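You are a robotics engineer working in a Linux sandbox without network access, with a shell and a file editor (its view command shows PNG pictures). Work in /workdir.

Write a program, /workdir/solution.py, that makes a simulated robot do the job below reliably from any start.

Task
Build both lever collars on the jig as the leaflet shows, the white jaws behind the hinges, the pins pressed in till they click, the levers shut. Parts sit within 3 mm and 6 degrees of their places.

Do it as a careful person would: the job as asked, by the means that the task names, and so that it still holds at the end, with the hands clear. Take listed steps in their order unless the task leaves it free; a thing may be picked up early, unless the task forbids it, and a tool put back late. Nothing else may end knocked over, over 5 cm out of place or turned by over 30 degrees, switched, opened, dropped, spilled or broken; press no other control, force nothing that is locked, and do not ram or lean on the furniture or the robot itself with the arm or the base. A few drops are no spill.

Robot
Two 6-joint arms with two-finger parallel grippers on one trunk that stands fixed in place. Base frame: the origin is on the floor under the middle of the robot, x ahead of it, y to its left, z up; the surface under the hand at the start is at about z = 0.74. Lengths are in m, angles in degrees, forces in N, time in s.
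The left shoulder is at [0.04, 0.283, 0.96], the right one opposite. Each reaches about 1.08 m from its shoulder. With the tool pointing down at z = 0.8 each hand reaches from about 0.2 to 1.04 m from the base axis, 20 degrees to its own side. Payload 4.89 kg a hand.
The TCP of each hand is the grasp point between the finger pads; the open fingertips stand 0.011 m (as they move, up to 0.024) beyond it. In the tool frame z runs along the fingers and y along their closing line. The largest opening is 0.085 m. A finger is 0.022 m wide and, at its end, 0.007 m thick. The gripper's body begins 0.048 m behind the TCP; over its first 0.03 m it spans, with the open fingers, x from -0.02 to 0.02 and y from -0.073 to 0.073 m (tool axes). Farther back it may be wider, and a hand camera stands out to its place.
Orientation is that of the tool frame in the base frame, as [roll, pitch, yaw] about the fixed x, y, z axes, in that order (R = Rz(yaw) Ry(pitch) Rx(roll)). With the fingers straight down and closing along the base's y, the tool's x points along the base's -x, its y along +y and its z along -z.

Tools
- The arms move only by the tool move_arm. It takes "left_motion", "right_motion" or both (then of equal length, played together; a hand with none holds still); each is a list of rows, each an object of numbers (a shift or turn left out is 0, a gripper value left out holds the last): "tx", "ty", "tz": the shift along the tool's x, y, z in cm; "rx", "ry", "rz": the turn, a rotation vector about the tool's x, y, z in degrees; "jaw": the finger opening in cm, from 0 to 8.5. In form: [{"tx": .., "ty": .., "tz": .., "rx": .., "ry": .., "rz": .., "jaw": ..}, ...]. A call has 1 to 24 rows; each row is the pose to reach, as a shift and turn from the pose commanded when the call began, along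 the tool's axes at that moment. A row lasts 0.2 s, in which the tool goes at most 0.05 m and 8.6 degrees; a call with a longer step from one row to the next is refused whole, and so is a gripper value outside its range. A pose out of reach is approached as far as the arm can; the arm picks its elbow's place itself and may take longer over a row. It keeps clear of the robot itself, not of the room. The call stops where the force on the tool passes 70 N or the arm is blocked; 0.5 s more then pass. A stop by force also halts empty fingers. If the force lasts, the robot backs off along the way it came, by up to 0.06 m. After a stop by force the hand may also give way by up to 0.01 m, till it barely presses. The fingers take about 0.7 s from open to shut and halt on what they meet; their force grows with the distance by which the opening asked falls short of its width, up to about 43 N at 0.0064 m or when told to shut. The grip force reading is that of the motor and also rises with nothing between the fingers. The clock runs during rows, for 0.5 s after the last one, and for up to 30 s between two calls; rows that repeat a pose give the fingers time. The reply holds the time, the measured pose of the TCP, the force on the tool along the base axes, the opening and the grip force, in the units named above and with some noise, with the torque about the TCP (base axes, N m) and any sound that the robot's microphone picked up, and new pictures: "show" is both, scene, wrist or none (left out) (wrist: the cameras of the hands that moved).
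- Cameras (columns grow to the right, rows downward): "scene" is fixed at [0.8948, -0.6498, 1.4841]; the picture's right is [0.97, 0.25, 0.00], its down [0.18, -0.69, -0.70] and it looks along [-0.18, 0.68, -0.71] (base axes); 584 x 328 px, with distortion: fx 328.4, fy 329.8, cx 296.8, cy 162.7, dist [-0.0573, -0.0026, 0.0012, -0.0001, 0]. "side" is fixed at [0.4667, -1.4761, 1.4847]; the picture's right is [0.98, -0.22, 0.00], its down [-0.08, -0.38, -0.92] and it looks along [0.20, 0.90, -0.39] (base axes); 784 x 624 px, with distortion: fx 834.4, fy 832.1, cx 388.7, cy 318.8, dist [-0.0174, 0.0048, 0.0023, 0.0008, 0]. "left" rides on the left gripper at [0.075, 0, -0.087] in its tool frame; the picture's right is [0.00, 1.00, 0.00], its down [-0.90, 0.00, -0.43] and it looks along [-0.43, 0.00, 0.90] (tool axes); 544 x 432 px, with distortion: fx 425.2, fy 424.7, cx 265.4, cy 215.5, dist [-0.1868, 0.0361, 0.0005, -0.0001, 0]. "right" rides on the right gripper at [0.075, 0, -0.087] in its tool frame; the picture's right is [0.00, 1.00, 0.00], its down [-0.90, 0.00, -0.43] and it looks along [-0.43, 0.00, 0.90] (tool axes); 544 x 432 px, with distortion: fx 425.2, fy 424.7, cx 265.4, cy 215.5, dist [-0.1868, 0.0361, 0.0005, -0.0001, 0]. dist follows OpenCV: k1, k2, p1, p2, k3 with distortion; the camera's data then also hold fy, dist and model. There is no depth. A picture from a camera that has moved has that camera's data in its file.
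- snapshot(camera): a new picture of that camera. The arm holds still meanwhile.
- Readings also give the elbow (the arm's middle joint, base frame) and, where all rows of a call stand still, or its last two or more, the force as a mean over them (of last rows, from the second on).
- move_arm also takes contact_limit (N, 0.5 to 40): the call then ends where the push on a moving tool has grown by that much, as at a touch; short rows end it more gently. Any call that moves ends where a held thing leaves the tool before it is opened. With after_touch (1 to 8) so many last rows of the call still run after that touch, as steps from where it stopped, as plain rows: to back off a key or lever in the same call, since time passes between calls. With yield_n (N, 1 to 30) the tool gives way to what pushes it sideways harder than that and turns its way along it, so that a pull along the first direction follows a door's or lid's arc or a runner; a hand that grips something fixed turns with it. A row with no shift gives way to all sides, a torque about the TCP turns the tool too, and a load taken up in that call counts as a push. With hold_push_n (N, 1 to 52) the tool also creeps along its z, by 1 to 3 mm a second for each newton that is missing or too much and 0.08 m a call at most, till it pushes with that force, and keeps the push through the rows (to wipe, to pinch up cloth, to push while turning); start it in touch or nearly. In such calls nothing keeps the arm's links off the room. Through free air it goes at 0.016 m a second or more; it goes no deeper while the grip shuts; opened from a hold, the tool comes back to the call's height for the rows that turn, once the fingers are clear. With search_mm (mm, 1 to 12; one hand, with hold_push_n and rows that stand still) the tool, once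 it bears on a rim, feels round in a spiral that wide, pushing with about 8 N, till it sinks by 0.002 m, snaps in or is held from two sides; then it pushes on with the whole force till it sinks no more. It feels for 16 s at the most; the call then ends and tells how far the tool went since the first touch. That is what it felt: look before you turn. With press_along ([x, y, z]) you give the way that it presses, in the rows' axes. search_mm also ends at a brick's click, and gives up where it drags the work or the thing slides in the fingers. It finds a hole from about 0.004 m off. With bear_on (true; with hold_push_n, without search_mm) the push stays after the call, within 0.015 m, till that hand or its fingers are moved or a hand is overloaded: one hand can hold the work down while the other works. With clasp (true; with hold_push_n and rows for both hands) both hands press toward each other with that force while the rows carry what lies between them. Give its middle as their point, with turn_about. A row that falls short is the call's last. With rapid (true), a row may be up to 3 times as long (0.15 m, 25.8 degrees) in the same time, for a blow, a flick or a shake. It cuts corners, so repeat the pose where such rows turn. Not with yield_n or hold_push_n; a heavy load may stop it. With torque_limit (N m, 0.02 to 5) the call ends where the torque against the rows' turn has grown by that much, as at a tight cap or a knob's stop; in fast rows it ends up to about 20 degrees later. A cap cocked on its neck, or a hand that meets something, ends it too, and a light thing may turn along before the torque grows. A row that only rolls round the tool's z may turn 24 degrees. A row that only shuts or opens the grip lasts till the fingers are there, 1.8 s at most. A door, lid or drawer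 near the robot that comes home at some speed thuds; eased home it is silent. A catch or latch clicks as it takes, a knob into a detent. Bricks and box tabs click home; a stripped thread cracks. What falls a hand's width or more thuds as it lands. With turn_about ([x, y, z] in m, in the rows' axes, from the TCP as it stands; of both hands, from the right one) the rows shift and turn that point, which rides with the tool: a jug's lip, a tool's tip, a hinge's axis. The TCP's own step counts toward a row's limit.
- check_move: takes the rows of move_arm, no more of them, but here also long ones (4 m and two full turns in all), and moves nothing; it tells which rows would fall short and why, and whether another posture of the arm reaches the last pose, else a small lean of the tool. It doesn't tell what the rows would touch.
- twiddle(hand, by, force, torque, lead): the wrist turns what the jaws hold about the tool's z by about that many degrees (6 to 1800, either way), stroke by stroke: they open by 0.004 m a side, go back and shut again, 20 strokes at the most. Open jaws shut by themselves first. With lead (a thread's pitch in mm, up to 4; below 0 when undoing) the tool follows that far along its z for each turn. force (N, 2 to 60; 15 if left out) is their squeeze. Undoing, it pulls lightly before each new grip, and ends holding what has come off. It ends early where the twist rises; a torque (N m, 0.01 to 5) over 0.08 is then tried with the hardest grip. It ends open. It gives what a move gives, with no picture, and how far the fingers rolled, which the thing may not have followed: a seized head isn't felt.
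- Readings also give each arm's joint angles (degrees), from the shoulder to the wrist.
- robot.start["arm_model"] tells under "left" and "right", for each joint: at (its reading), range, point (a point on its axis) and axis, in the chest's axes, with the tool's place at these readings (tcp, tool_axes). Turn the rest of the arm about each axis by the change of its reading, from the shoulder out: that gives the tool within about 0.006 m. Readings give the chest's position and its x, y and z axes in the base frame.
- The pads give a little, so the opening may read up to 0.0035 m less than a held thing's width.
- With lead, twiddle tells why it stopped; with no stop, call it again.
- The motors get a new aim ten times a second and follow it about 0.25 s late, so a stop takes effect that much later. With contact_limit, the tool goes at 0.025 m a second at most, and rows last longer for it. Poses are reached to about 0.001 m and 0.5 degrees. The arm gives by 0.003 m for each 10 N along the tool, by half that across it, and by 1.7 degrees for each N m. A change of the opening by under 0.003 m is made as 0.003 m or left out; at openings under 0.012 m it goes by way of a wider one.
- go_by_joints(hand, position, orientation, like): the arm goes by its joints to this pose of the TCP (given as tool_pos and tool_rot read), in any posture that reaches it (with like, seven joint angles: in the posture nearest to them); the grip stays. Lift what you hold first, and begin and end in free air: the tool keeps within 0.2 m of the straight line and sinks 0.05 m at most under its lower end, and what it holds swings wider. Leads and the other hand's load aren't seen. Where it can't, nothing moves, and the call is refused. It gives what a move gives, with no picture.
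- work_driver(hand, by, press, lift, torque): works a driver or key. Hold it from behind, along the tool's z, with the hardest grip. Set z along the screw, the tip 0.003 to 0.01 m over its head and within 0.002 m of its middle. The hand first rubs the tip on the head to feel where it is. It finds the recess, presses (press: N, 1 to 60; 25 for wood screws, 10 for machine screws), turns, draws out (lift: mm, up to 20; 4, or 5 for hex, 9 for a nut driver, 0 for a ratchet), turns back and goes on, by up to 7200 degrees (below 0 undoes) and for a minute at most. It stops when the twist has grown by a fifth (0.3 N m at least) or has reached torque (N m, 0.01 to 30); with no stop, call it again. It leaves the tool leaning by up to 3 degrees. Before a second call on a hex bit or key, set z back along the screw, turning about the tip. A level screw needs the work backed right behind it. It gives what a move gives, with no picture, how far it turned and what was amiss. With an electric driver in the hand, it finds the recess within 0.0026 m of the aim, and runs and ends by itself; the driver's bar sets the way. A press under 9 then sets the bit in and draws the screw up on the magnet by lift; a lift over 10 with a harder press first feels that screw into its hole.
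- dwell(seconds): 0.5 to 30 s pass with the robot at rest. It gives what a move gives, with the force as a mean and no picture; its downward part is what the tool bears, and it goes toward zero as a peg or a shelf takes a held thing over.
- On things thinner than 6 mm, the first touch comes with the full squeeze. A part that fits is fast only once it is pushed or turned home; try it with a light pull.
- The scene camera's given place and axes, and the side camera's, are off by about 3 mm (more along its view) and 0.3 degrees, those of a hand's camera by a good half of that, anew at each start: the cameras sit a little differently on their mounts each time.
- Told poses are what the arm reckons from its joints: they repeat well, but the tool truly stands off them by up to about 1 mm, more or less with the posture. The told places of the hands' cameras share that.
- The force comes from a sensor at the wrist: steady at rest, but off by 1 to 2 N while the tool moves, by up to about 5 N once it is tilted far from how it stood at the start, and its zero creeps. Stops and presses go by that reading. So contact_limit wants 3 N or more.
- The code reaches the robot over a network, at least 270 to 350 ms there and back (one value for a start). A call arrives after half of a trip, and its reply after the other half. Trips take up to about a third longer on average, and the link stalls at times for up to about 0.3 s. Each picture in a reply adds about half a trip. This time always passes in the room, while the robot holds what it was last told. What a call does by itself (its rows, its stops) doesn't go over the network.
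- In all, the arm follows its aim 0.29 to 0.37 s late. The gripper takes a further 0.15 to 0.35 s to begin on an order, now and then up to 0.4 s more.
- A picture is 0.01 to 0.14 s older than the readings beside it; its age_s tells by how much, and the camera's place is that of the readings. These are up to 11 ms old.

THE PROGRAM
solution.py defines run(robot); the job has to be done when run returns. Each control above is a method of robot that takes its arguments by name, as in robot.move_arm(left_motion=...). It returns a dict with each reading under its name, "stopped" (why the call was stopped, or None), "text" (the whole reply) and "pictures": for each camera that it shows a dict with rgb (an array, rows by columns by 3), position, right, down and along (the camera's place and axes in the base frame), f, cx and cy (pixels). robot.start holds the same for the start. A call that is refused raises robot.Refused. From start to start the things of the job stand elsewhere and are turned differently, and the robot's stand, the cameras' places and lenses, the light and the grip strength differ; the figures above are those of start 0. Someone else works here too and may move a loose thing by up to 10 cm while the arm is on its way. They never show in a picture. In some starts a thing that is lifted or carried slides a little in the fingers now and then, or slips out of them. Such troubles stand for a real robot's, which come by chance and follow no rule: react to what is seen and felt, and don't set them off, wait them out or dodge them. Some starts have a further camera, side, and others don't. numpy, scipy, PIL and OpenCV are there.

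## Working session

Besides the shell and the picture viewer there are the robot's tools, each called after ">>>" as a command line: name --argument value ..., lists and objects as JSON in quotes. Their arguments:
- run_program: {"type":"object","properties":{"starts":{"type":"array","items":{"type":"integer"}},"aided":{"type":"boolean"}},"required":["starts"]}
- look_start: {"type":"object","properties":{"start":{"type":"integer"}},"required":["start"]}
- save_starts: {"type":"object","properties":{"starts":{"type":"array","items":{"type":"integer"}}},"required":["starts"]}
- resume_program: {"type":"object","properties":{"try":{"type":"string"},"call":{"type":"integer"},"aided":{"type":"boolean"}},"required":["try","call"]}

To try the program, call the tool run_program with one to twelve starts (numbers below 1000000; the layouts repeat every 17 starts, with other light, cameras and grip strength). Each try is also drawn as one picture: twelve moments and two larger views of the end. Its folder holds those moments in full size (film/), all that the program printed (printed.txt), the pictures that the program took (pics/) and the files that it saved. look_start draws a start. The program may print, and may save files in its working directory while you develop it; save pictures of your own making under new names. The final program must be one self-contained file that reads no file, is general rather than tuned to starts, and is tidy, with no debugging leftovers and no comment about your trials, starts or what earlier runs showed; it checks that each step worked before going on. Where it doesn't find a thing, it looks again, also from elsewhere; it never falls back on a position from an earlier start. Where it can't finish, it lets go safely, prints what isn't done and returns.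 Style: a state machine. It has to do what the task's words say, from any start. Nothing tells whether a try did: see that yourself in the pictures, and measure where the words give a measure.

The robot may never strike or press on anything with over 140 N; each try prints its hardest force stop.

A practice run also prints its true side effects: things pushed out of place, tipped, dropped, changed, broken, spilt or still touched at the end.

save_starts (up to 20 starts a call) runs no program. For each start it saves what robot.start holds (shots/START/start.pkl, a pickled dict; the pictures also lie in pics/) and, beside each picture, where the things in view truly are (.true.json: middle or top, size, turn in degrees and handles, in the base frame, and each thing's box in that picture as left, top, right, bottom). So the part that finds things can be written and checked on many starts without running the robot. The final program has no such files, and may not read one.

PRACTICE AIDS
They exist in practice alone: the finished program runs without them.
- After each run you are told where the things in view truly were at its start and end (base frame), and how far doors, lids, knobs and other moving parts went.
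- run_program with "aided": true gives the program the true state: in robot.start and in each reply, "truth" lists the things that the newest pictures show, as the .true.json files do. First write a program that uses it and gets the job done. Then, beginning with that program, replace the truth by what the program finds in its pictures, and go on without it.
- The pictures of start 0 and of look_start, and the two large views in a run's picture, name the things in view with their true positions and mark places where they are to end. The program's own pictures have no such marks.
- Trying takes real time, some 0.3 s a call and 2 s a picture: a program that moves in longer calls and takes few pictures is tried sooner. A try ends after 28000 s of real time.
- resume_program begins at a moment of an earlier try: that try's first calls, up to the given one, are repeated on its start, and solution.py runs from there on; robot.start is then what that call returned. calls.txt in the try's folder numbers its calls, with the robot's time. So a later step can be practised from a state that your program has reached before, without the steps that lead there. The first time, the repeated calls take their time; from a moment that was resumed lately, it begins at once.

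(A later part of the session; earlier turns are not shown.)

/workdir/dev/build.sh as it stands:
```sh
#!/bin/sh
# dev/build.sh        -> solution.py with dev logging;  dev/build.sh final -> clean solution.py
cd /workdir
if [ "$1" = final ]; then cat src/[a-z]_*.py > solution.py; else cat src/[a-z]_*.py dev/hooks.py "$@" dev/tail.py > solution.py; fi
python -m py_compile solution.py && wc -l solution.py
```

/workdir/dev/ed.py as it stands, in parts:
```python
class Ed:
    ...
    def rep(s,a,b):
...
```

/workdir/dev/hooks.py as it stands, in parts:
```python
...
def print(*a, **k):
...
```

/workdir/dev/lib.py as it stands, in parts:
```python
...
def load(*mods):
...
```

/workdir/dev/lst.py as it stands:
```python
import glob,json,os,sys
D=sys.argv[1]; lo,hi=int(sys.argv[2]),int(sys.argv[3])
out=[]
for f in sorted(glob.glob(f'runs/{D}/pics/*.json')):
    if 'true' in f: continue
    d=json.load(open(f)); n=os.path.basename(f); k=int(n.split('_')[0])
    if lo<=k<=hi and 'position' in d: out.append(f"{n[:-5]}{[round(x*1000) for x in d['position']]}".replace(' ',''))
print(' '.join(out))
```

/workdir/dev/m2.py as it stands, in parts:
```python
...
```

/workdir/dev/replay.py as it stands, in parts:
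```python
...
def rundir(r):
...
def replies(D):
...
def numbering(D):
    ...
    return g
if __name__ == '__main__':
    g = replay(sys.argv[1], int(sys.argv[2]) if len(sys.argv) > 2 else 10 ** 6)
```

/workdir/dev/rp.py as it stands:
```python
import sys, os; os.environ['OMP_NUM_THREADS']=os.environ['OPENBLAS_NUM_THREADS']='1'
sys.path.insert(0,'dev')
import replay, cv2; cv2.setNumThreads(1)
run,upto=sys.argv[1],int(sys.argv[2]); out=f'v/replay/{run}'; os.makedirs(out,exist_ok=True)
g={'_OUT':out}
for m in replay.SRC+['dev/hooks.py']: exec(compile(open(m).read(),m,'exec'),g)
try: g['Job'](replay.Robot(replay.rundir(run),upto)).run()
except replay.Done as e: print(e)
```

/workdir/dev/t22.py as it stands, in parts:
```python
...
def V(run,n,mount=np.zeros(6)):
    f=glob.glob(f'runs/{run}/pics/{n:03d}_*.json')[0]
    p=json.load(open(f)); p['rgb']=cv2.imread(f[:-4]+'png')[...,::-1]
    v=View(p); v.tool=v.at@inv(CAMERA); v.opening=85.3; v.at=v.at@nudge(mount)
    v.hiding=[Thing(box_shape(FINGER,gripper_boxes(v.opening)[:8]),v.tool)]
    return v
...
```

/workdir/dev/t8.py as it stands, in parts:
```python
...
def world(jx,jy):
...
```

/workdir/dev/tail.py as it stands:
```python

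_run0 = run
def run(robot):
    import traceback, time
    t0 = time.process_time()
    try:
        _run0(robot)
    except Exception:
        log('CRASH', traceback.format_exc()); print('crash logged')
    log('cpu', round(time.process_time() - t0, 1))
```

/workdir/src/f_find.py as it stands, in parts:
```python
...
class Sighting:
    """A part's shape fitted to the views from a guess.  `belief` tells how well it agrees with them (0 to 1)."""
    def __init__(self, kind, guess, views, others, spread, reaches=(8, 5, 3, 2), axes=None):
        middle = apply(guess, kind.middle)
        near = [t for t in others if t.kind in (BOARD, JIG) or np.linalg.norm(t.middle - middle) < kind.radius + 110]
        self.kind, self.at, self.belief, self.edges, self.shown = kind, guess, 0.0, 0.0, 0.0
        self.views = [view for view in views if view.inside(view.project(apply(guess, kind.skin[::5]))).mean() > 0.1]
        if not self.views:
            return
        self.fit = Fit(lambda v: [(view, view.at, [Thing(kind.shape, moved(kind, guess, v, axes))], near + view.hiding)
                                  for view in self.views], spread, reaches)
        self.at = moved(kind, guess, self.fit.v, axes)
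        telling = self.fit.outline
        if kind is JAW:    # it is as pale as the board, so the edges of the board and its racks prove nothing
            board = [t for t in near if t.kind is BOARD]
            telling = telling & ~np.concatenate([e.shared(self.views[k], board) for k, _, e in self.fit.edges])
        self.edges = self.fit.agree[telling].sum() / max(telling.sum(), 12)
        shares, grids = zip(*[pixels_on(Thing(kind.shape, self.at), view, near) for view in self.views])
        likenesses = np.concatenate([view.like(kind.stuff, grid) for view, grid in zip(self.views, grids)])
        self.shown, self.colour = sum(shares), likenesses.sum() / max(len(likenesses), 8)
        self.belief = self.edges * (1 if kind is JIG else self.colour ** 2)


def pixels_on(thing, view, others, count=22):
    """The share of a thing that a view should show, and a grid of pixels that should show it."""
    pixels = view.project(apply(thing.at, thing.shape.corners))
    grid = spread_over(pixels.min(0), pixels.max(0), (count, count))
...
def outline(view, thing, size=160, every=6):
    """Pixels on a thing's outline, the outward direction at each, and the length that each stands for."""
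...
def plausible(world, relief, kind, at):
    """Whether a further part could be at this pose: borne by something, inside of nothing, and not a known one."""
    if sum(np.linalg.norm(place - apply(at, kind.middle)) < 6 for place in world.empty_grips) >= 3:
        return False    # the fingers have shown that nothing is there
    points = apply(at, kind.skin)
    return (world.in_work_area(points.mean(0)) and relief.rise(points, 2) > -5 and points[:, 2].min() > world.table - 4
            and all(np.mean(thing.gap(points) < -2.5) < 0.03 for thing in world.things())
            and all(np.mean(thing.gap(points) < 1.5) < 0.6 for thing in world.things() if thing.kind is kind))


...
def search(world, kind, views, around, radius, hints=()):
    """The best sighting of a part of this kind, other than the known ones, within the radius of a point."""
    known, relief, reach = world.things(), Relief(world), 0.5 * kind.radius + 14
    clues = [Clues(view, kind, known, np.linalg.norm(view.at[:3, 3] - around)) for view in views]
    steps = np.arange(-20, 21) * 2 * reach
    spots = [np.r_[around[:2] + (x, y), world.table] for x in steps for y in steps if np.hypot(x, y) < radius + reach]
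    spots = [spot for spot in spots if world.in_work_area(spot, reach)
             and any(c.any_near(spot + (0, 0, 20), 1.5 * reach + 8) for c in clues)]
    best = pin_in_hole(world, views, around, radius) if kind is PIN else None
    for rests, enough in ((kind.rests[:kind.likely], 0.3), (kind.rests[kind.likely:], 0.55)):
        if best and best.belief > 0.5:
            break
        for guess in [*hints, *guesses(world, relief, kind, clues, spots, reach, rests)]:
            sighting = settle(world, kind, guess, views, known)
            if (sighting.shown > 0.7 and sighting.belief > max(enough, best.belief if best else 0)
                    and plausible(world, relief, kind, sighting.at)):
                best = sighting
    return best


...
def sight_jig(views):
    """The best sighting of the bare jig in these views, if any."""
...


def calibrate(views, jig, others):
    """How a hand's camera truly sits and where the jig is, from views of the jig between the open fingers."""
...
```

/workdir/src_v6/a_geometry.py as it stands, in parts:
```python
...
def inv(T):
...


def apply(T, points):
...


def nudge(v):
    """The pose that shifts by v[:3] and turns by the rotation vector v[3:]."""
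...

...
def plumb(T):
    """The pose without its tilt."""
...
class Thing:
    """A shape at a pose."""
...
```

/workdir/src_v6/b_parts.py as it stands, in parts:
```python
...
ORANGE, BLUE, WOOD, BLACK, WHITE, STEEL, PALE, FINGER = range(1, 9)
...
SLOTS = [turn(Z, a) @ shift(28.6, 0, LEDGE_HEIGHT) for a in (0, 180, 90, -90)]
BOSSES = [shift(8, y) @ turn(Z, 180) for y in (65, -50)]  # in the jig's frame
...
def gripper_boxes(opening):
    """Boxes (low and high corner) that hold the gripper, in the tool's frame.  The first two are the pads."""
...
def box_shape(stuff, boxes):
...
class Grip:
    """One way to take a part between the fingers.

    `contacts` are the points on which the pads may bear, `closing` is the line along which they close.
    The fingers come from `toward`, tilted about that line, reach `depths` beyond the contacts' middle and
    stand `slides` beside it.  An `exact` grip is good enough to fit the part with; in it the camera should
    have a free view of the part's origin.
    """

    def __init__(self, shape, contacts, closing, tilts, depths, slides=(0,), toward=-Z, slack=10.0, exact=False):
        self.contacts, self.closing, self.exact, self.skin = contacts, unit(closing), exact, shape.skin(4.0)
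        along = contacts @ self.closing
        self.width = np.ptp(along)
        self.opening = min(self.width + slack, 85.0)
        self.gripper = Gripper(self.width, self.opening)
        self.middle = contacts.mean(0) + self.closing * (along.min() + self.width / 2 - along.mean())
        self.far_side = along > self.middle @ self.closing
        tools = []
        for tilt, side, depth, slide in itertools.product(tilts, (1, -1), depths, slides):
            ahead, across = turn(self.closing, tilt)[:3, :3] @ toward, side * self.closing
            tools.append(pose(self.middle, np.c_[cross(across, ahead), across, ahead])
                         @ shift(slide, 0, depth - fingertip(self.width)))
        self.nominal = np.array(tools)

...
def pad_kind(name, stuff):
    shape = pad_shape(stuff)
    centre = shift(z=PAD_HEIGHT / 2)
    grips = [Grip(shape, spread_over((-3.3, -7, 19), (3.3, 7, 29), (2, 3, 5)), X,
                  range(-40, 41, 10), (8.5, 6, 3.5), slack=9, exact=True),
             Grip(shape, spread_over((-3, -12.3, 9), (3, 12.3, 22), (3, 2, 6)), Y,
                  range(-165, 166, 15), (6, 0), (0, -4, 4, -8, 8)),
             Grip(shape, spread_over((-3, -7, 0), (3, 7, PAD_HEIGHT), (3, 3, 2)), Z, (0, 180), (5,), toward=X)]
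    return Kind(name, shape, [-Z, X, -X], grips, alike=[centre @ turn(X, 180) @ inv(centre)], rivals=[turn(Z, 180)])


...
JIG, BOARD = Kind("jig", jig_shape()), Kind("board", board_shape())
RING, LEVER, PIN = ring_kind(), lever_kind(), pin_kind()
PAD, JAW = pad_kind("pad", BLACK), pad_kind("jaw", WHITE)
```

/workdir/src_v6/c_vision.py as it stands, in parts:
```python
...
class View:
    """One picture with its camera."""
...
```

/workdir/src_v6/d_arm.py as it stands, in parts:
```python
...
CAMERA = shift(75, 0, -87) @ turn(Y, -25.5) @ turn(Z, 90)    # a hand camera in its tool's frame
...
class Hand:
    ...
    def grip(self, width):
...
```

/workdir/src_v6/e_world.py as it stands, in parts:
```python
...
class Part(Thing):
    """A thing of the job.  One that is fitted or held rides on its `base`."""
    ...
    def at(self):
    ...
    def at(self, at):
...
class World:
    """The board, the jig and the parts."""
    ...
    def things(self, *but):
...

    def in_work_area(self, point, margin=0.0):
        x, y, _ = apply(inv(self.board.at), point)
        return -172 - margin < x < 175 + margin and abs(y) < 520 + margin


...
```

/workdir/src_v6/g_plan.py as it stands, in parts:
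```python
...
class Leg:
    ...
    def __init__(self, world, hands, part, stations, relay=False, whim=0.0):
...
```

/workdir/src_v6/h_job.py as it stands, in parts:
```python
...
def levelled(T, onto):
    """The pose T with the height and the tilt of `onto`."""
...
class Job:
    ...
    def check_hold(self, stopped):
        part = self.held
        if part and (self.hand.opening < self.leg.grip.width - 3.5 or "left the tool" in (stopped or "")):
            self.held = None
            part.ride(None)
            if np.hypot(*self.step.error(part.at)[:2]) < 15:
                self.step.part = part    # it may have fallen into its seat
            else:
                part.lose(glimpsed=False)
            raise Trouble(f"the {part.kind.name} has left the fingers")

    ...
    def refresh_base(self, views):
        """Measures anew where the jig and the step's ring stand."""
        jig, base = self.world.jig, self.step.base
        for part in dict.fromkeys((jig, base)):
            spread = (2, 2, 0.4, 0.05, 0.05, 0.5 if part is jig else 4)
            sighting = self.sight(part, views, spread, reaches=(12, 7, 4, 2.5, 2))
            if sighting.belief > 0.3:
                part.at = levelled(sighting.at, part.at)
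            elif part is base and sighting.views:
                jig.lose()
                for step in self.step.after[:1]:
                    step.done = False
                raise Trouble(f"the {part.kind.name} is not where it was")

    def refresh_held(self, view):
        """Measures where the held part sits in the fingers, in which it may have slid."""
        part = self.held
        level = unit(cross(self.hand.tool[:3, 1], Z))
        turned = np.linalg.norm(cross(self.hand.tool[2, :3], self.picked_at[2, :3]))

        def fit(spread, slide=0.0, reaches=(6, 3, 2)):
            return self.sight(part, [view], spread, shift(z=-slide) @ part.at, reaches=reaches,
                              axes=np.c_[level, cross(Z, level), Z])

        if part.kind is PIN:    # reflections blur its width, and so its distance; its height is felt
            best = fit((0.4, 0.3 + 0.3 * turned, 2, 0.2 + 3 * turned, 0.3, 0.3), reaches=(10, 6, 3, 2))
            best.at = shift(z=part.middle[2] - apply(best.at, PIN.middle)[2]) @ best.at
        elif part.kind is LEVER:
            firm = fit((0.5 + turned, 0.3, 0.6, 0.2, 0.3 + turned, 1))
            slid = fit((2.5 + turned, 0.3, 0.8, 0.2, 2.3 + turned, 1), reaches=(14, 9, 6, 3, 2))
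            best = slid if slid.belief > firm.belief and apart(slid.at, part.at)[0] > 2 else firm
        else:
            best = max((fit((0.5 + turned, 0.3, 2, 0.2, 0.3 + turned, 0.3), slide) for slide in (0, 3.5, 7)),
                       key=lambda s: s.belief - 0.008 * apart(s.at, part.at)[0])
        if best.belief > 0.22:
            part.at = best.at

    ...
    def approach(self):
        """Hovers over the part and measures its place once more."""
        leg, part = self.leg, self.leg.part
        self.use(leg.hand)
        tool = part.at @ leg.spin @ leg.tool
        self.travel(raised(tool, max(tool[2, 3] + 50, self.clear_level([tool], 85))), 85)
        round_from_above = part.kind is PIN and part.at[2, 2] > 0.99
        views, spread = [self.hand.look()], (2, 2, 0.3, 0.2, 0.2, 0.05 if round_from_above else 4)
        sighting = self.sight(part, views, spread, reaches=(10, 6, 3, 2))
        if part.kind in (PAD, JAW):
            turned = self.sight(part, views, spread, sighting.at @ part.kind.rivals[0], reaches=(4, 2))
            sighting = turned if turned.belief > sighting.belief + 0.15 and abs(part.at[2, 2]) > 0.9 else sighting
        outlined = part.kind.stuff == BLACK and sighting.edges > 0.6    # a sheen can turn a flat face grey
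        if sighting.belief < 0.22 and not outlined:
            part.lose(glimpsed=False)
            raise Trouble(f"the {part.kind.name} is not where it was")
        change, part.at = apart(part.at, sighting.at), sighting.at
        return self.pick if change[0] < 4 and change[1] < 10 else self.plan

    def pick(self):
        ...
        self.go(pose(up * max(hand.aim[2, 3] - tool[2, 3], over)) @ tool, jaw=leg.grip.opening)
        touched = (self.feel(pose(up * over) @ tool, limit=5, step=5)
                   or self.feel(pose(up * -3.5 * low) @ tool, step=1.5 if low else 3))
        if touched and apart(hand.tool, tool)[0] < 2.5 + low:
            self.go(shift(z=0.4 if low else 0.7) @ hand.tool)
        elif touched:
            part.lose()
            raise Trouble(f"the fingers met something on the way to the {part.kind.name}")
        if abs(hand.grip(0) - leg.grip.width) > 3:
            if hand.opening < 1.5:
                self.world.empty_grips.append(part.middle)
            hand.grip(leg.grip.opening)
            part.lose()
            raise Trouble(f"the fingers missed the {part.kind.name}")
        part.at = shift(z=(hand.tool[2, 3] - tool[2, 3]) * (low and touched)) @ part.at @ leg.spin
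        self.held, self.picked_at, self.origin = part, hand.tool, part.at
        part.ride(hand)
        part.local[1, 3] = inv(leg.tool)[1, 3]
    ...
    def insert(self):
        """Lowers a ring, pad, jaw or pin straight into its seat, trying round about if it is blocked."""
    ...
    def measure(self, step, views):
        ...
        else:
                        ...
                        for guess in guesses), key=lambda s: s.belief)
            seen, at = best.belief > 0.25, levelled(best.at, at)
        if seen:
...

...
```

View /workdir/v/b3.png

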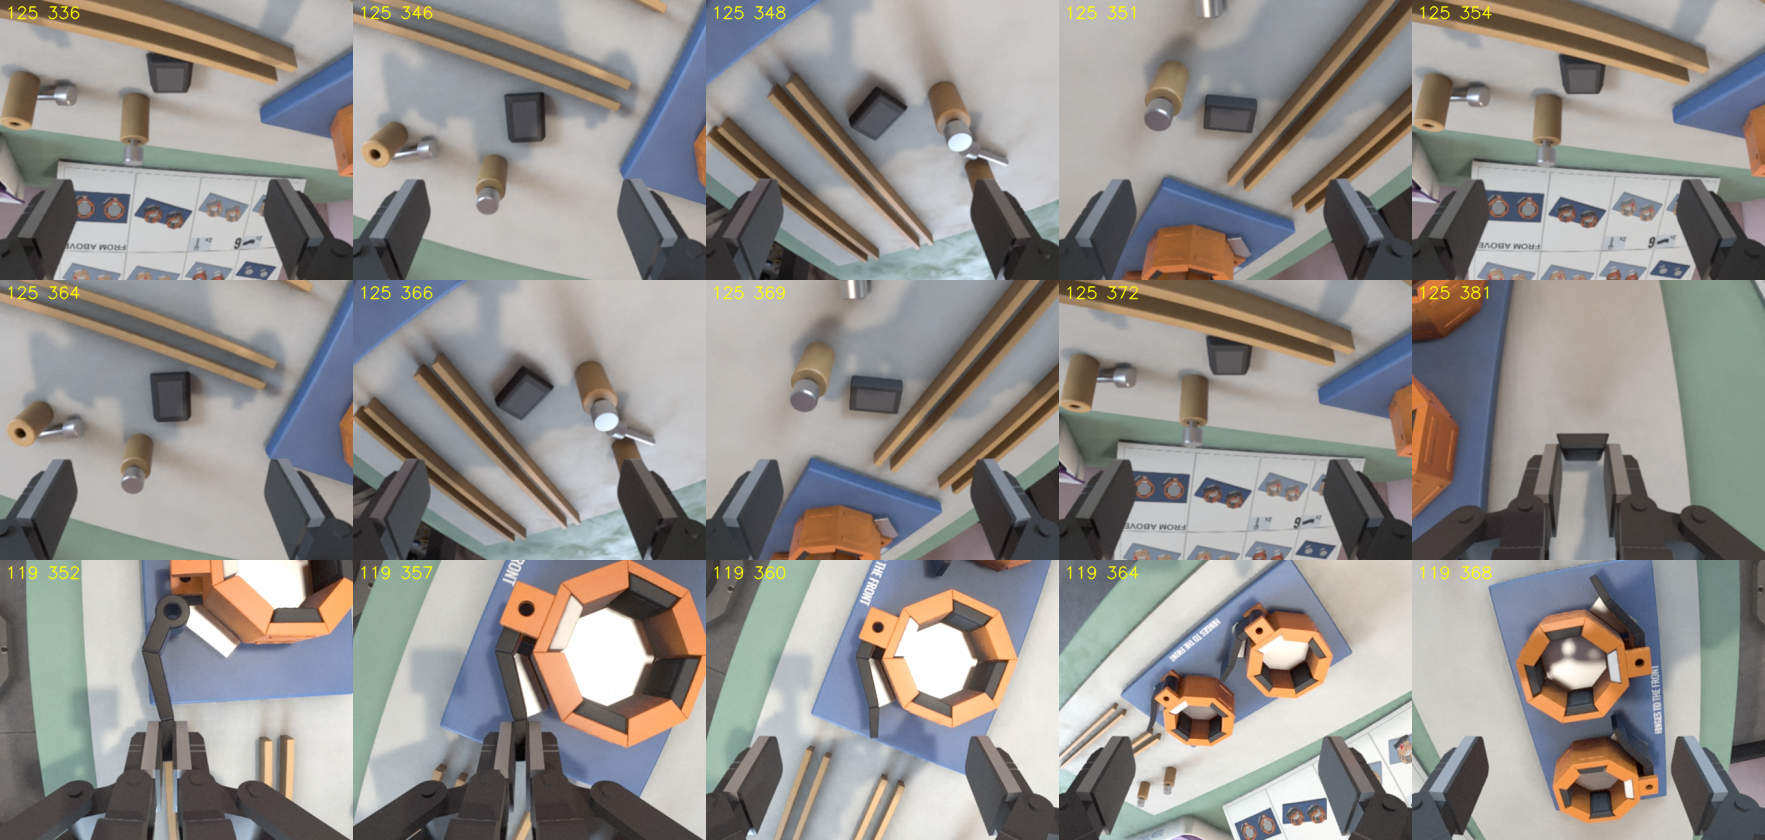

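```bash
cd /workdir; cat > dev/t25.py <<'E'
import sys,json,glob; sys.path.insert(0,'dev')
import numpy as np, cv2
np.set_printoptions(precision=2,suppress=True)
g={}
for m in sorted(glob.glob('src/[a-z]_*.py')): exec(compile(open(m).read(),m,'exec'),g)
globals().update({k:v for k,v in g.items() if k!='__builtins__'})
def V(run,n,mount=np.zeros(6)):
    f=glob.glob(f'runs/{run}/pics/{n:03d}_*.json')[0]
    p=json.load(open(f)); p['rgb']=cv2.imread(f[:-4]+'png')[...,::-1]
    v=View(p); v.tool=v.at@inv(CAMERA); v.opening=85.3; v.at=v.at@nudge(mount)
    v.hiding=[Thing(box_shape(FINGER,gripper_boxes(v.opening)[:8]),v.tool)]
    return v
def setup(R):
    ns=[int(f.split('/')[-1][:3]) for f in sorted(glob.glob(f'runs/{R}/pics/*_right.png'))][1:]
    jig=sight_jig([V(R,ns[0])]).at
    mount,jig,score=calibrate([V(R,n) for n in ns[1:4]],plumb(jig),[])
    return World(jig),mount,ns
if __name__=='__main__':
    R='024_start119'; w,mount,ns=setup(R)
    rings=[Part(RING,w.jig.at@b) for b in BOSSES]
    pads=[Part(PAD if k else JAW,r.at@SLOTS[k]) for r in rings for k in range(4)]
    for n in ns:
        if n<280: continue
        v=V(R,n,mount)
        for r in rings:
            s=Sighting(RING,r.at,[v],w.things()+pads+[x for x in rings if x is not r],(2,2,.4,.05,.05,4),(12,7,4,2.5,2))
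            if s.views and s.shown>.5 and s.belief<.62: print(n,rings.index(r),np.array([s.belief,s.edges,s.colour]))
    v=V(R,360,mount); print(v.rgb[118,330],v.balanced[118,330],v.rgb[250,300],v.balanced[250,300])
E
python3 dev/t25.py; python3 - <<'E'
import sys; sys.path.insert(0,'dev')
from replay import *
D=rundir('021_start85'); R=replies(D); N=numbering(D); prev=0
for c,f in N.items():
    if f-c!=prev: print((c,f),end=' '); prev=f-c
print(); print(open(D+'/calls.txt').read().split('\n')[-2], len(R))
E
```

```text
288 1 [0.48 0.68 0.84]
293 1 [0.61 0.79 0.87]
357 1 [0.53 0.73 0.85]
360 1 [0.17 0.73 0.49]
364 0 [0.58 0.83 0.84]
374 0 [0.41 0.8  0.71]
374 1 [0.42 0.72 0.76]
389 0 [0.07 0.51 0.37]
394 0 [0.47 0.83 0.75]
416 1 [0.55 0.77 0.85]
430 0 [0.4  0.82 0.7 ]
430 1 [0.46 0.88 0.72]
437 0 [0.38 0.79 0.69]
437 1 [0.55 0.86 0.8 ]
439 1 [0.54 0.85 0.79]
447 1 [0.43 0.8  0.73]
449 0 [0.46 0.85 0.74]
451 0 [0.46 0.67 0.83]
453 0 [0.53 0.75 0.84]
455 0 [0.52 0.76 0.83]
455 1 [0.58 0.81 0.84]
459 1 [0.54 0.71 0.87]
[255. 255. 255.] [1.25 1.27 1.29] [ 95. 102. 132.] [0.47 0.51 0.68]
(4, 5) (8, 10) (11, 15) (15, 20) (19, 25) (21, 28) (24, 32) (28, 37) (32, 42) (34, 45) (42, 55) (48, 62) (50, 65) (59, 75) (65, 82) (68, 86) (77, 98) (95, 119) (104, 129) (109, 135) (119, 146) (127, 155) (132, 161) (144, 174) (153, 184) (158, 190) (170, 203) (179, 213) (184, 219) (197, 233) (210, 247) (220, 258) (233, 272) (252, 292) (269, 310) (277, 319) (297, 340) (315, 359) (325, 370) (352, 398) (369, 416) (388, 436) (408, 457) 
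409 919.6 s move_arm 410
```

```bash
cd /workdir; python3 - <<'E'
L=[l.split() for l in open('runs/024_start125/calls.txt')]
t=[float(l[1]) for l in L]
print(' '.join(f"{i+1}:{t[i]-t[i-1]:.1f}" for i in range(282,335)))
E
cat > solution.py <<'E'
def run(robot):
    s = robot.start
    print({k: s[k] for k in ("time", "right_tool_pos", "right_tool_rot", "right_grip_width", "right_gripper_force") if k in s})
E
```

```text
283:1.2 284:2.6 285:1.2 286:1.6 287:2.6 288:2.0 289:2.0 290:3.7 291:4.0 292:1.4 293:1.2 294:2.2 295:2.8 296:1.6 297:1.6 298:1.6 299:1.5 300:1.5 301:2.4 302:1.2 303:1.2 304:5.5 305:1.2 306:4.9 307:4.6 308:1.2 309:13.4 310:1.2 311:2.1 312:2.8 313:1.6 314:1.6 315:1.6 316:1.4 317:1.6 318:2.4 319:1.1 320:1.2 321:5.6 322:1.2 323:4.9 324:4.6 325:1.2 326:13.2 327:1.2 328:2.1 329:2.8 330:1.6 331:1.6 332:1.7 333:3.2 334:3.2 335:1.6
```

>>> resume_program --try "024_start125" --call 298

```text
start 125: the program ran to its end; ended at 772 s after 0 calls; force stops 0; side effects: lc board is still touched; picture: runs/025_start125/film.png
truly, at the start (base frame, m): collar ring middle [0.733, 0.22, 0.77], turned -2.0 degrees; clamp jaw middle [0.679, -0.19, 0.767], turned 0.0 degrees; rubber pad middle [0.679, -0.24, 0.767], turned 0.0 degrees; rubber pad middle [0.679, -0.29, 0.767], turned 0.0 degrees; rubber pad middle [0.679, -0.34, 0.767], turned 0.0 degrees; cam lever middle [0.835, 0.16, 0.764], turned 180.0 degrees; collar ring middle [0.673, 0.352, 0.767], turned 145.0 degrees; clamp jaw middle [0.739, -0.29, 0.767], turned 0.0 degrees; rubber pad middle [0.739, -0.34, 0.767], turned 0.0 degrees; rubber pad middle [0.739, -0.19, 0.767], turned 0.0 degrees; rubber pad middle [0.739, -0.24, 0.767], turned 0.0 degrees; cam lever middle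 [0.834, 0.234, 0.764], turned 92.0 degrees; hinge pin middle [0.815, -0.22, 0.774], turned -90.0 degrees; hinge pin middle [0.825, -0.279, 0.757], turned 6.0 degrees; collar jig middle [0.727, -0.02, 0.762], turned -90.0 degrees; collar board middle [0.765, -0.02, 0.761], turned -90.0 degrees
truly, at the end (base frame, m): collar ring middle [0.727, 0.045, 0.784], turned 180.0 degrees; clamp jaw middle [0.707, 0.045, 0.786], turned 180.0 degrees; rubber pad middle [0.735, 0.016, 0.786], turned -90.0 degrees; rubber pad middle [0.735, 0.073, 0.786], turned 90.0 degrees; rubber pad middle [0.734, -0.099, 0.786], turned -90.0 degrees; cam lever middle [0.835, 0.16, 0.764], turned 180.0 degrees; collar ring middle [0.726, -0.07, 0.784], turned 180.0 degrees; clamp jaw middle [0.706, -0.07, 0.786], turned 180.0 degrees; rubber pad middle [0.763, -0.07, 0.786], turned 0.0 degrees; rubber pad middle [0.763, 0.045, 0.786], turned 0.0 degrees; rubber pad middle [0.775, -0.213, 0.755], turned 1.0 degrees; cam lever middle [0.834, 0.234, 0.764], turned 92.0 degrees; hinge pin middle [0.815, -0.22, 0.774], turned -90.0 degrees; hinge pin middle [0.825, -0.279, 0.757], turned 5.0 degrees; collar board middle [0.765, -0.02, 0.761], turned -90.0 degrees; collar jig middle [0.727, -0.02, 0.762], turned -90.0 degrees
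{'time': 772.1, 'right_tool_pos': [0.7593, -0.2197, 0.7795], 'right_tool_rot': [179.5, 45.1, -156.3], 'right_grip_width': 0.0347, 'right_gripper_force': 0.1}
```

>>> resume_program --try "024_start125" --call 297

```text
start 125: the program ran to its end; ended at 771 s after 0 calls; force stops 0; side effects: lc pad13 is still touched; picture: runs/026_start125/film.png
truly, at the start (base frame, m): collar ring middle [0.733, 0.22, 0.77], turned -2.0 degrees; clamp jaw middle [0.679, -0.19, 0.767], turned 0.0 degrees; rubber pad middle [0.679, -0.24, 0.767], turned 0.0 degrees; rubber pad middle [0.679, -0.29, 0.767], turned 0.0 degrees; rubber pad middle [0.679, -0.34, 0.767], turned 0.0 degrees; cam lever middle [0.835, 0.16, 0.764], turned 180.0 degrees; collar ring middle [0.673, 0.352, 0.767], turned 145.0 degrees; clamp jaw middle [0.739, -0.29, 0.767], turned 0.0 degrees; rubber pad middle [0.739, -0.34, 0.767], turned 0.0 degrees; rubber pad middle [0.739, -0.19, 0.767], turned 0.0 degrees; rubber pad middle [0.739, -0.24, 0.767], turned 0.0 degrees; cam lever middle [0.834, 0.234, 0.764], turned 92.0 degrees; hinge pin middle [0.815, -0.22, 0.774], turned -90.0 degrees; hinge pin middle [0.825, -0.279, 0.757], turned 6.0 degrees; collar jig middle [0.727, -0.02, 0.762], turned -90.0 degrees; collar board middle [0.765, -0.02, 0.761], turned -90.0 degrees
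truly, at the end (base frame, m): collar ring middle [0.727, 0.045, 0.784], turned 180.0 degrees; clamp jaw middle [0.707, 0.045, 0.786], turned 180.0 degrees; rubber pad middle [0.735, 0.016, 0.786], turned -90.0 degrees; rubber pad middle [0.735, 0.073, 0.786], turned 90.0 degrees; rubber pad middle [0.734, -0.099, 0.786], turned -90.0 degrees; cam lever middle [0.835, 0.16, 0.764], turned 180.0 degrees; collar ring middle [0.726, -0.07, 0.784], turned 180.0 degrees; clamp jaw middle [0.706, -0.07, 0.786], turned 180.0 degrees; rubber pad middle [0.763, -0.07, 0.786], turned 0.0 degrees; rubber pad middle [0.763, 0.045, 0.786], turned 0.0 degrees; rubber pad middle [0.775, -0.213, 0.756], turned -66.0 degrees; cam lever middle [0.834, 0.234, 0.764], turned 92.0 degrees; hinge pin middle [0.815, -0.22, 0.774], turned -90.0 degrees; hinge pin middle [0.825, -0.279, 0.757], turned 5.0 degrees; collar board middle [0.765, -0.02, 0.761], turned -90.0 degrees; collar jig middle [0.727, -0.02, 0.762], turned -90.0 degrees
{'time': 770.5, 'right_tool_pos': [0.7593, -0.2197, 0.7795], 'right_tool_rot': [179.5, 45.1, -156.3], 'right_grip_width': 0.0211, 'right_gripper_force': 31.3}
```

```bash
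cd /workdir; grep -n "grip.width\|\.belief [<>]" src/g_plan.py src/h_job.py; python3 - <<'E'
import sys; sys.path.insert(0,'/workdir/dev')
from ed import Ed
with Ed('b') as e:
    e.rep("""    have a free view of the part's origin.
""","""    have a free view of the part's origin.  On slanting faces the fingers may close further, by `taper`.
""")
    e.rep("""    def __init__(self, shape, contacts, closing, tilts, depths, slides=(0,), toward=-Z, slack=10.0, exact=False):
""","""    def __init__(self, shape, contacts, closing, tilts, depths, slides=(0,), toward=-Z, slack=10.0, taper=0.0,
                 exact=False):
""")
    e.rep("""        self.opening = min(self.width + slack, 85.0)
""","""        self.opening, self.narrowest = min(self.width + slack, 85.0), self.width - taper - 3
""")
    e.rep("range(-165, 166, 15), (6, 0), (0, -4, 4, -8, 8)),","range(-165, 166, 15), (6, 0), (0, -4, 4, -8, 8), taper=4),")
with Ed('e') as e:
    e.rep("""    def in_work_area(self, point, margin=0.0):
""","""    def doubts(self, point):
        \"\"\"Whether the fingers have closed on nothing at this point more than once.\"\"\"
        return sum(np.linalg.norm(place - point) < 6 for place in self.empty_grips) > 1

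    def in_work_area(self, point, margin=0.0):
""")
with Ed('f') as e:
    e.rep("""    if sum(np.linalg.norm(place - apply(at, kind.middle)) < 6 for place in world.empty_grips) >= 3:
        return False    # the fingers have shown that nothing is there
""","")
    e.rep("""            if (sighting.shown > 0.7 and sighting.belief > max(enough, best.belief if best else 0)
                    and plausible(world, relief, kind, sighting.at)):
""","""            needed = max(enough, 0.5 * world.doubts(apply(sighting.at, kind.middle)), best.belief if best else 0)
            if sighting.shown > 0.7 and sighting.belief > needed and plausible(world, relief, kind, sighting.at):
""")
    e.rep("""        self.belief = self.edges * (1 if kind is JIG else self.colour ** 2)
""","""        self.belief = self.edges * (1 if kind is JIG else self.colour ** 2)

    def confirms(self, belief):
        \"\"\"Whether a part is where it was expected.  Sheen and glare can bleach its colour, but leave its outline.\"\"\"
        return self.belief > belief or (self.kind.stuff in (ORANGE, BLACK) and self.edges > 0.62)
""")
with Ed('h') as e:
    e.rep("""        outlined = part.kind.stuff == BLACK and sighting.edges > 0.6    # a sheen can turn a flat face grey
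        if sighting.belief < 0.22 and not outlined:
""","""        if not sighting.confirms(0.22):
""")
    e.rep("            if sighting.belief > 0.3:\n                part.at = levelled","            if sighting.confirms(0.3):\n                part.at = levelled")
    e.rep("        if best.belief > 0.22:\n","        if best.confirms(0.22):\n")
    e.rep("seen, at = best.belief > 0.25, levelled(best.at, at)","seen, at = best.confirms(0.25), levelled(best.at, at)")
    e.rep("self.hand.opening < self.leg.grip.width - 3.5","self.hand.opening < self.leg.grip.narrowest - 0.5")
    e.rep("        if abs(hand.grip(0) - leg.grip.width) > 3:\n","        if not leg.grip.narrowest < hand.grip(0) < leg.grip.width + 3:\n")
E
dev/build.sh final; python3 dev/lst.py 024_start126 440 600
```

```text
src/h_job.py:126:        if part and (self.hand.opening < self.leg.grip.width - 3.5 or "left the tool" in (stopped or "")):
src/h_job.py:227:            if sighting.belief > 0.3:
src/h_job.py:251:            best = slid if slid.belief > firm.belief and apart(slid.at, part.at)[0] > 2 else firm
src/h_job.py:255:        if best.belief > 0.22:
src/h_job.py:280:            if jig and jig.belief > 0.35 and jig.shown > 0.6:
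src/h_job.py:313:                    if sighting.belief < 0.5 or sighting.at[2, 2] < 0.999:
src/h_job.py:323:        if best.belief > 0.2:
src/h_job.py:348:                if sighting.belief > 0.4 and sighting.shown > 0.5:
src/h_job.py:434:            sighting = turned if turned.belief > sighting.belief + 0.15 and abs(part.at[2, 2]) > 0.9 else sighting
src/h_job.py:436:        if sighting.belief < 0.22 and not outlined:
src/h_job.py:460:        if abs(hand.grip(0) - leg.grip.width) > 3:
src/h_job.py:488:        if sighting.belief < 0.45:
src/h_job.py:586:            seen, at = best.belief > 0.17, best.at
src/h_job.py:592:            seen, at = best.belief > 0.25, levelled(best.at, at)
2085 solution.py
443_right[745,-92,974] 448_right[745,-93,924] 450_right[747,-95,925] 453_right[747,-95,970] 456_right[800,-330,944] 469_right[719,116,956] 474_right[720,116,976] 484_right[812,-222,914] 493_right[879,-97,878] 499_right[880,-96,909] 502_right[909,-150,943] 516_right[620,-138,853] 520_right[621,-139,845] 536_right[621,-136,844] 560_right[909,-150,906] 566_right[909,-149,943] 568_right[811,-130,980] 570_right[673,-33,956] 572_right[686,-70,974] 574_right[675,-221,916] 578_right[919,-165,939] 591_right[623,-6,834] 595_right[623,-5,826]
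```

```bash
cd /workdir; python3 dev/lst.py 024_start126 595 700; python3 dev/m2.py v/b4.png 4 0.8 024_start126:450,453,502,516,520,536,560,568,572,578,591,595 && echo ok
```

```text
595_right[623,-5,826] 606_right[623,-7,852] 615_right[667,-40,945] 622_right[676,-46,940] 624_right[667,-156,945] 631_right[676,-162,940] 633_right[712,-18,997] 635_right[786,109,998] 637_right[611,91,930] 640_right[711,-31,998] 642_right[793,-209,970] 644_right[610,-140,930]
ok
```

View /workdir/v/b4.png

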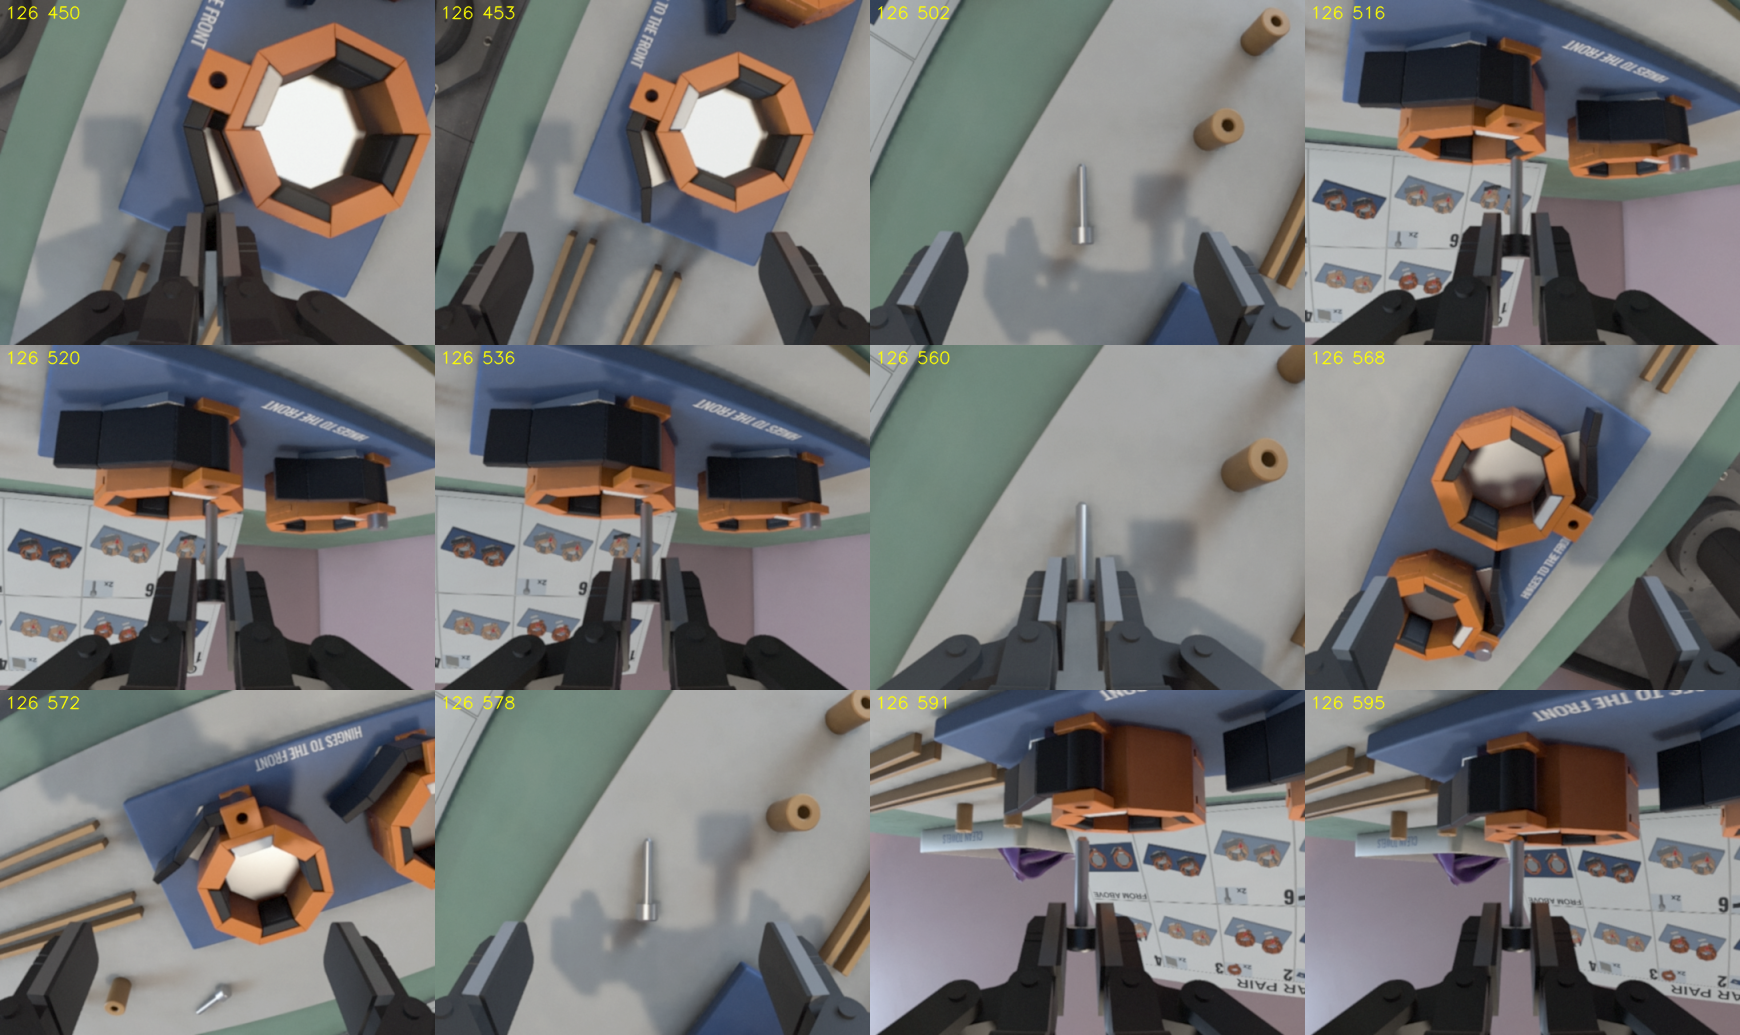

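```bash
cd /workdir; (python3 dev/rp.py 021_start91 2000 & python3 dev/rp.py 021_start86 2000; wait); for r in 021_start91 021_start86; do tail -1 v/replay/$r/log.txt; tail -1 runs/$r/log.txt;  grep -c trouble v/replay/$r/log.txt runs/$r/log.txt; done; dev/build.sh final; awk 'length>120' solution.py | wc -l; cp -r src src_v7; cp solution.py final_v7.py; diff final_v6.py final_v7.py
```

```text
diverged at 375
diverged at 311
[309] > approach t790
[503] cpu 234.5
v/replay/021_start91/log.txt:3
runs/021_start91/log.txt:4
[371] > set_down t899
[491] cpu 213.4
v/replay/021_start86/log.txt:3
runs/021_start86/log.txt:3
2085 solution.py
0
348c348
<     have a free view of the part's origin.
---
>     have a free view of the part's origin.  On slanting faces the fingers may close further, by `taper`.
351c351,352
<     def __init__(self, shape, contacts, closing, tilts, depths, slides=(0,), toward=-Z, slack=10.0, exact=False):
---
>     def __init__(self, shape, contacts, closing, tilts, depths, slides=(0,), toward=-Z, slack=10.0, taper=0.0,
>                  exact=False):
355c356
<         self.opening = min(self.width + slack, 85.0)
---
>         self.opening, self.narrowest = min(self.width + slack, 85.0), self.width - taper - 3
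453c454
<                   range(-165, 166, 15), (6, 0), (0, -4, 4, -8, 8)),
---
>                   range(-165, 166, 15), (6, 0), (0, -4, 4, -8, 8), taper=4),
905a907,910
>     def doubts(self, point):
>         """Whether the fingers have closed on nothing at this point more than once."""
>         return sum(np.linalg.norm(place - point) < 6 for place in self.empty_grips) > 1
> 
970a976,979
>     def confirms(self, belief):
>         """Whether a part is where it was expected.  Sheen and glare can bleach its colour, but leave its outline."""
>         return self.belief > belief or (self.kind.stuff in (ORANGE, BLACK) and self.edges > 0.62)
> 
1124,1125d1132
<     if sum(np.linalg.norm(place - apply(at, kind.middle)) < 6 for place in world.empty_grips) >= 3:
<         return False    # the fingers have shown that nothing is there
1159,1160c1166,1167
<             if (sighting.shown > 0.7 and sighting.belief > max(enough, best.belief if best else 0)
<                     and plausible(world, relief, kind, sighting.at)):
---
>             needed = max(enough, 0.5 * world.doubts(apply(sighting.at, kind.middle)), best.belief if best else 0)
>             if sighting.shown > 0.7 and sighting.belief > needed and plausible(world, relief, kind, sighting.at):
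1458c1465
<         if part and (self.hand.opening < self.leg.grip.width - 3.5 or "left the tool" in (stopped or "")):
---
>         if part and (self.hand.opening < self.leg.grip.narrowest - 0.5 or "left the tool" in (stopped or "")):
1559c1566
<             if sighting.belief > 0.3:
---
>             if sighting.confirms(0.3):
1587c1594
<         if best.belief > 0.22:
---
>         if best.confirms(0.22):
1767,1768c1774
<         outlined = part.kind.stuff == BLACK and sighting.edges > 0.6    # a sheen can turn a flat face grey
<         if sighting.belief < 0.22 and not outlined:
---
>         if not sighting.confirms(0.22):
1792c1798
<         if abs(hand.grip(0) - leg.grip.width) > 3:
---
>         if not leg.grip.narrowest < hand.grip(0) < leg.grip.width + 3:
1924c1930
<             seen, at = best.belief > 0.25, levelled(best.at, at)
---
>             seen, at = best.confirms(0.25), levelled(best.at, at)
```

```bash
cd /workdir; for r in 021_start91 021_start86; do echo == $r; diff <(grep -v "sight jaw" runs/$r/log.txt | sed 's/cpu [0-9.]*//' | cut -c1-150) <(grep -v "sight jaw" v/replay/$r/log.txt | sed 's/cpu [0-9.]*//' | cut -c1-150) | head -14; done; grep -n "whim\|random" src/g_plan.py; diff src_v4/g_plan.py src/g_plan.py | head -40
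```

```text
== 021_start91
239,452d238
< [311]     sight pad b0.54 e0.58 c0.97 n56 d[ 0.4 -0.1 -0.  -6.8] T:[0.6 0.3 0.8] yaw -7.6 tilt 0/0
< [311]     sight pad b0.60 e0.64 c0.96 n53 d[  0.7   0.4  -0.  173.2] T:[0.8 0.7 0.8] yaw 172.4 tilt 0/0
< [311] > pick t799
< [315] > insert t808
< [319]     sight jig b0.84 e0.84 c0.79 n428 d[ 0.  -0.3  0.3 -0. ] T:[-0.3 -0.1  0.3] yaw 90.0 tilt 0/0
< [319]     sight ring b0.74 e0.80 c0.96 n447 d[-0.1  0.1  0.6  0.1] T:[-0.3  0.   1.2] yaw 0.5 tilt 0/0
< [319]     sight pad* b0.83 e0.87 c0.98 n36 d[ 0.3 -0.1 -2.7  0.1] T:[-0.3  0.2  0.8] yaw 0.6 tilt 0/0
< [319]     sight pad* b0.84 e0.88 c0.98 n36 d[ 0.4 -0.1 -2.9  0. ] T:[-0.1  0.2  0.6] yaw 0.6 tilt 0/0
< [319]     sight pad* b0.57 e0.62 c0.96 n38 d[ 0.2 -0.1 -5.   0. ] T:[-0.2  0.1 -1.5] yaw 0.6 tilt 0/0
< [321]     feel False err [ 0.   0.2 17.2  0.2 -0.2  0.1] F[0.7 0.6 1. ]
< [322] > check t823
< [324]     sight jig b0.82 e0.82 c0.76 n447 d[ 0.  -0.   0.4 -0. ] T:[-0.2 -0.1  0.4] yaw 89.9 tilt 0/0
< [324]     sight ring b0.81 e0.88 c0.96 n443 d[-0.2 -0.1  0.6  0.3] T:[-0.6 -0.1  1.3] yaw -0.2 tilt 0/0
== 021_start86
292c292
< [365]   leg left cost 24.1 grip 4 part [907.1 271.3 768.8] y-15.4 t90.0 lean 45 roll -128 via [864.  172.5 751.7] y0.0 t0.0 
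---
> [365]   leg left cost 23.9 grip 4 part [907.1 271.3 768.8] y-15.4 t90.0 lean 45 roll -128 via [824.3 211.  751.7] y-150.0 t0.0 
297,446d296
< [375]     sight lever* b0.55 e0.89 c0.78 n248 d[-0.1  0.  -0.3  0.2] T:[-1.  -1.  -0.1] yaw 0.1 tilt 0/0
< [375]     sight lever* b0.55 e0.89 c0.79 n247 d[-0.1  0.  -0.3  0.2] T:[-1.  -1.  -0.2] yaw 0.1 tilt 0/0
< [377]     feel True err [-124.7 -243.9  -19.4   -0.2    0.1 -179.7] F[ 1.8 -0.6  3.4]
< [381]     sight lever b0.31 e0.66 c0.68 n182 d[-0.2 -0.3 -0.1  0.1] T:[-0.9 -1.2  0.4] yaw 0.2 tilt 0/0
< [381] > locate t918
< [387]   search lever at [849.1 196.8 764.4]  b0.81 [864.5 172.7 752.3] y0.1 t0.0 T:[-0.2 -0.7  0.8] yaw 0.1 tilt 0/0
< [387] ## step: lever of ring 2
< [387] > plan t935
< [387]   leg left cost 5.5 grip 0 part [864.5 172.7 752.3] y0.1 t0.0 lean 0 roll 129 via None 
78:    def __init__(self, world, hands, part, stations, relay=False, whim=0.0):
84:        grasp += whim * np.random.default_rng().random(len(grasp))
101c101,102
<             tools += [grip.lifted(rest, lambda points: -points[..., 2].min(-1)) for rest in self.kind.rests[:self.kind.likely]]
---
>             tools += [grip.lifted(rest, lambda points: -points[..., 2].min(-1))
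>                       for rest in self.kind.rests[:self.kind.likely]]
117c118
<         """For each grasp: the least cost from taking the part so to its seat, with up to two stops, and the first stop."""
---
>         """For each grasp: the least cost of the way to the seat with up to two stops, and the first stop."""
```

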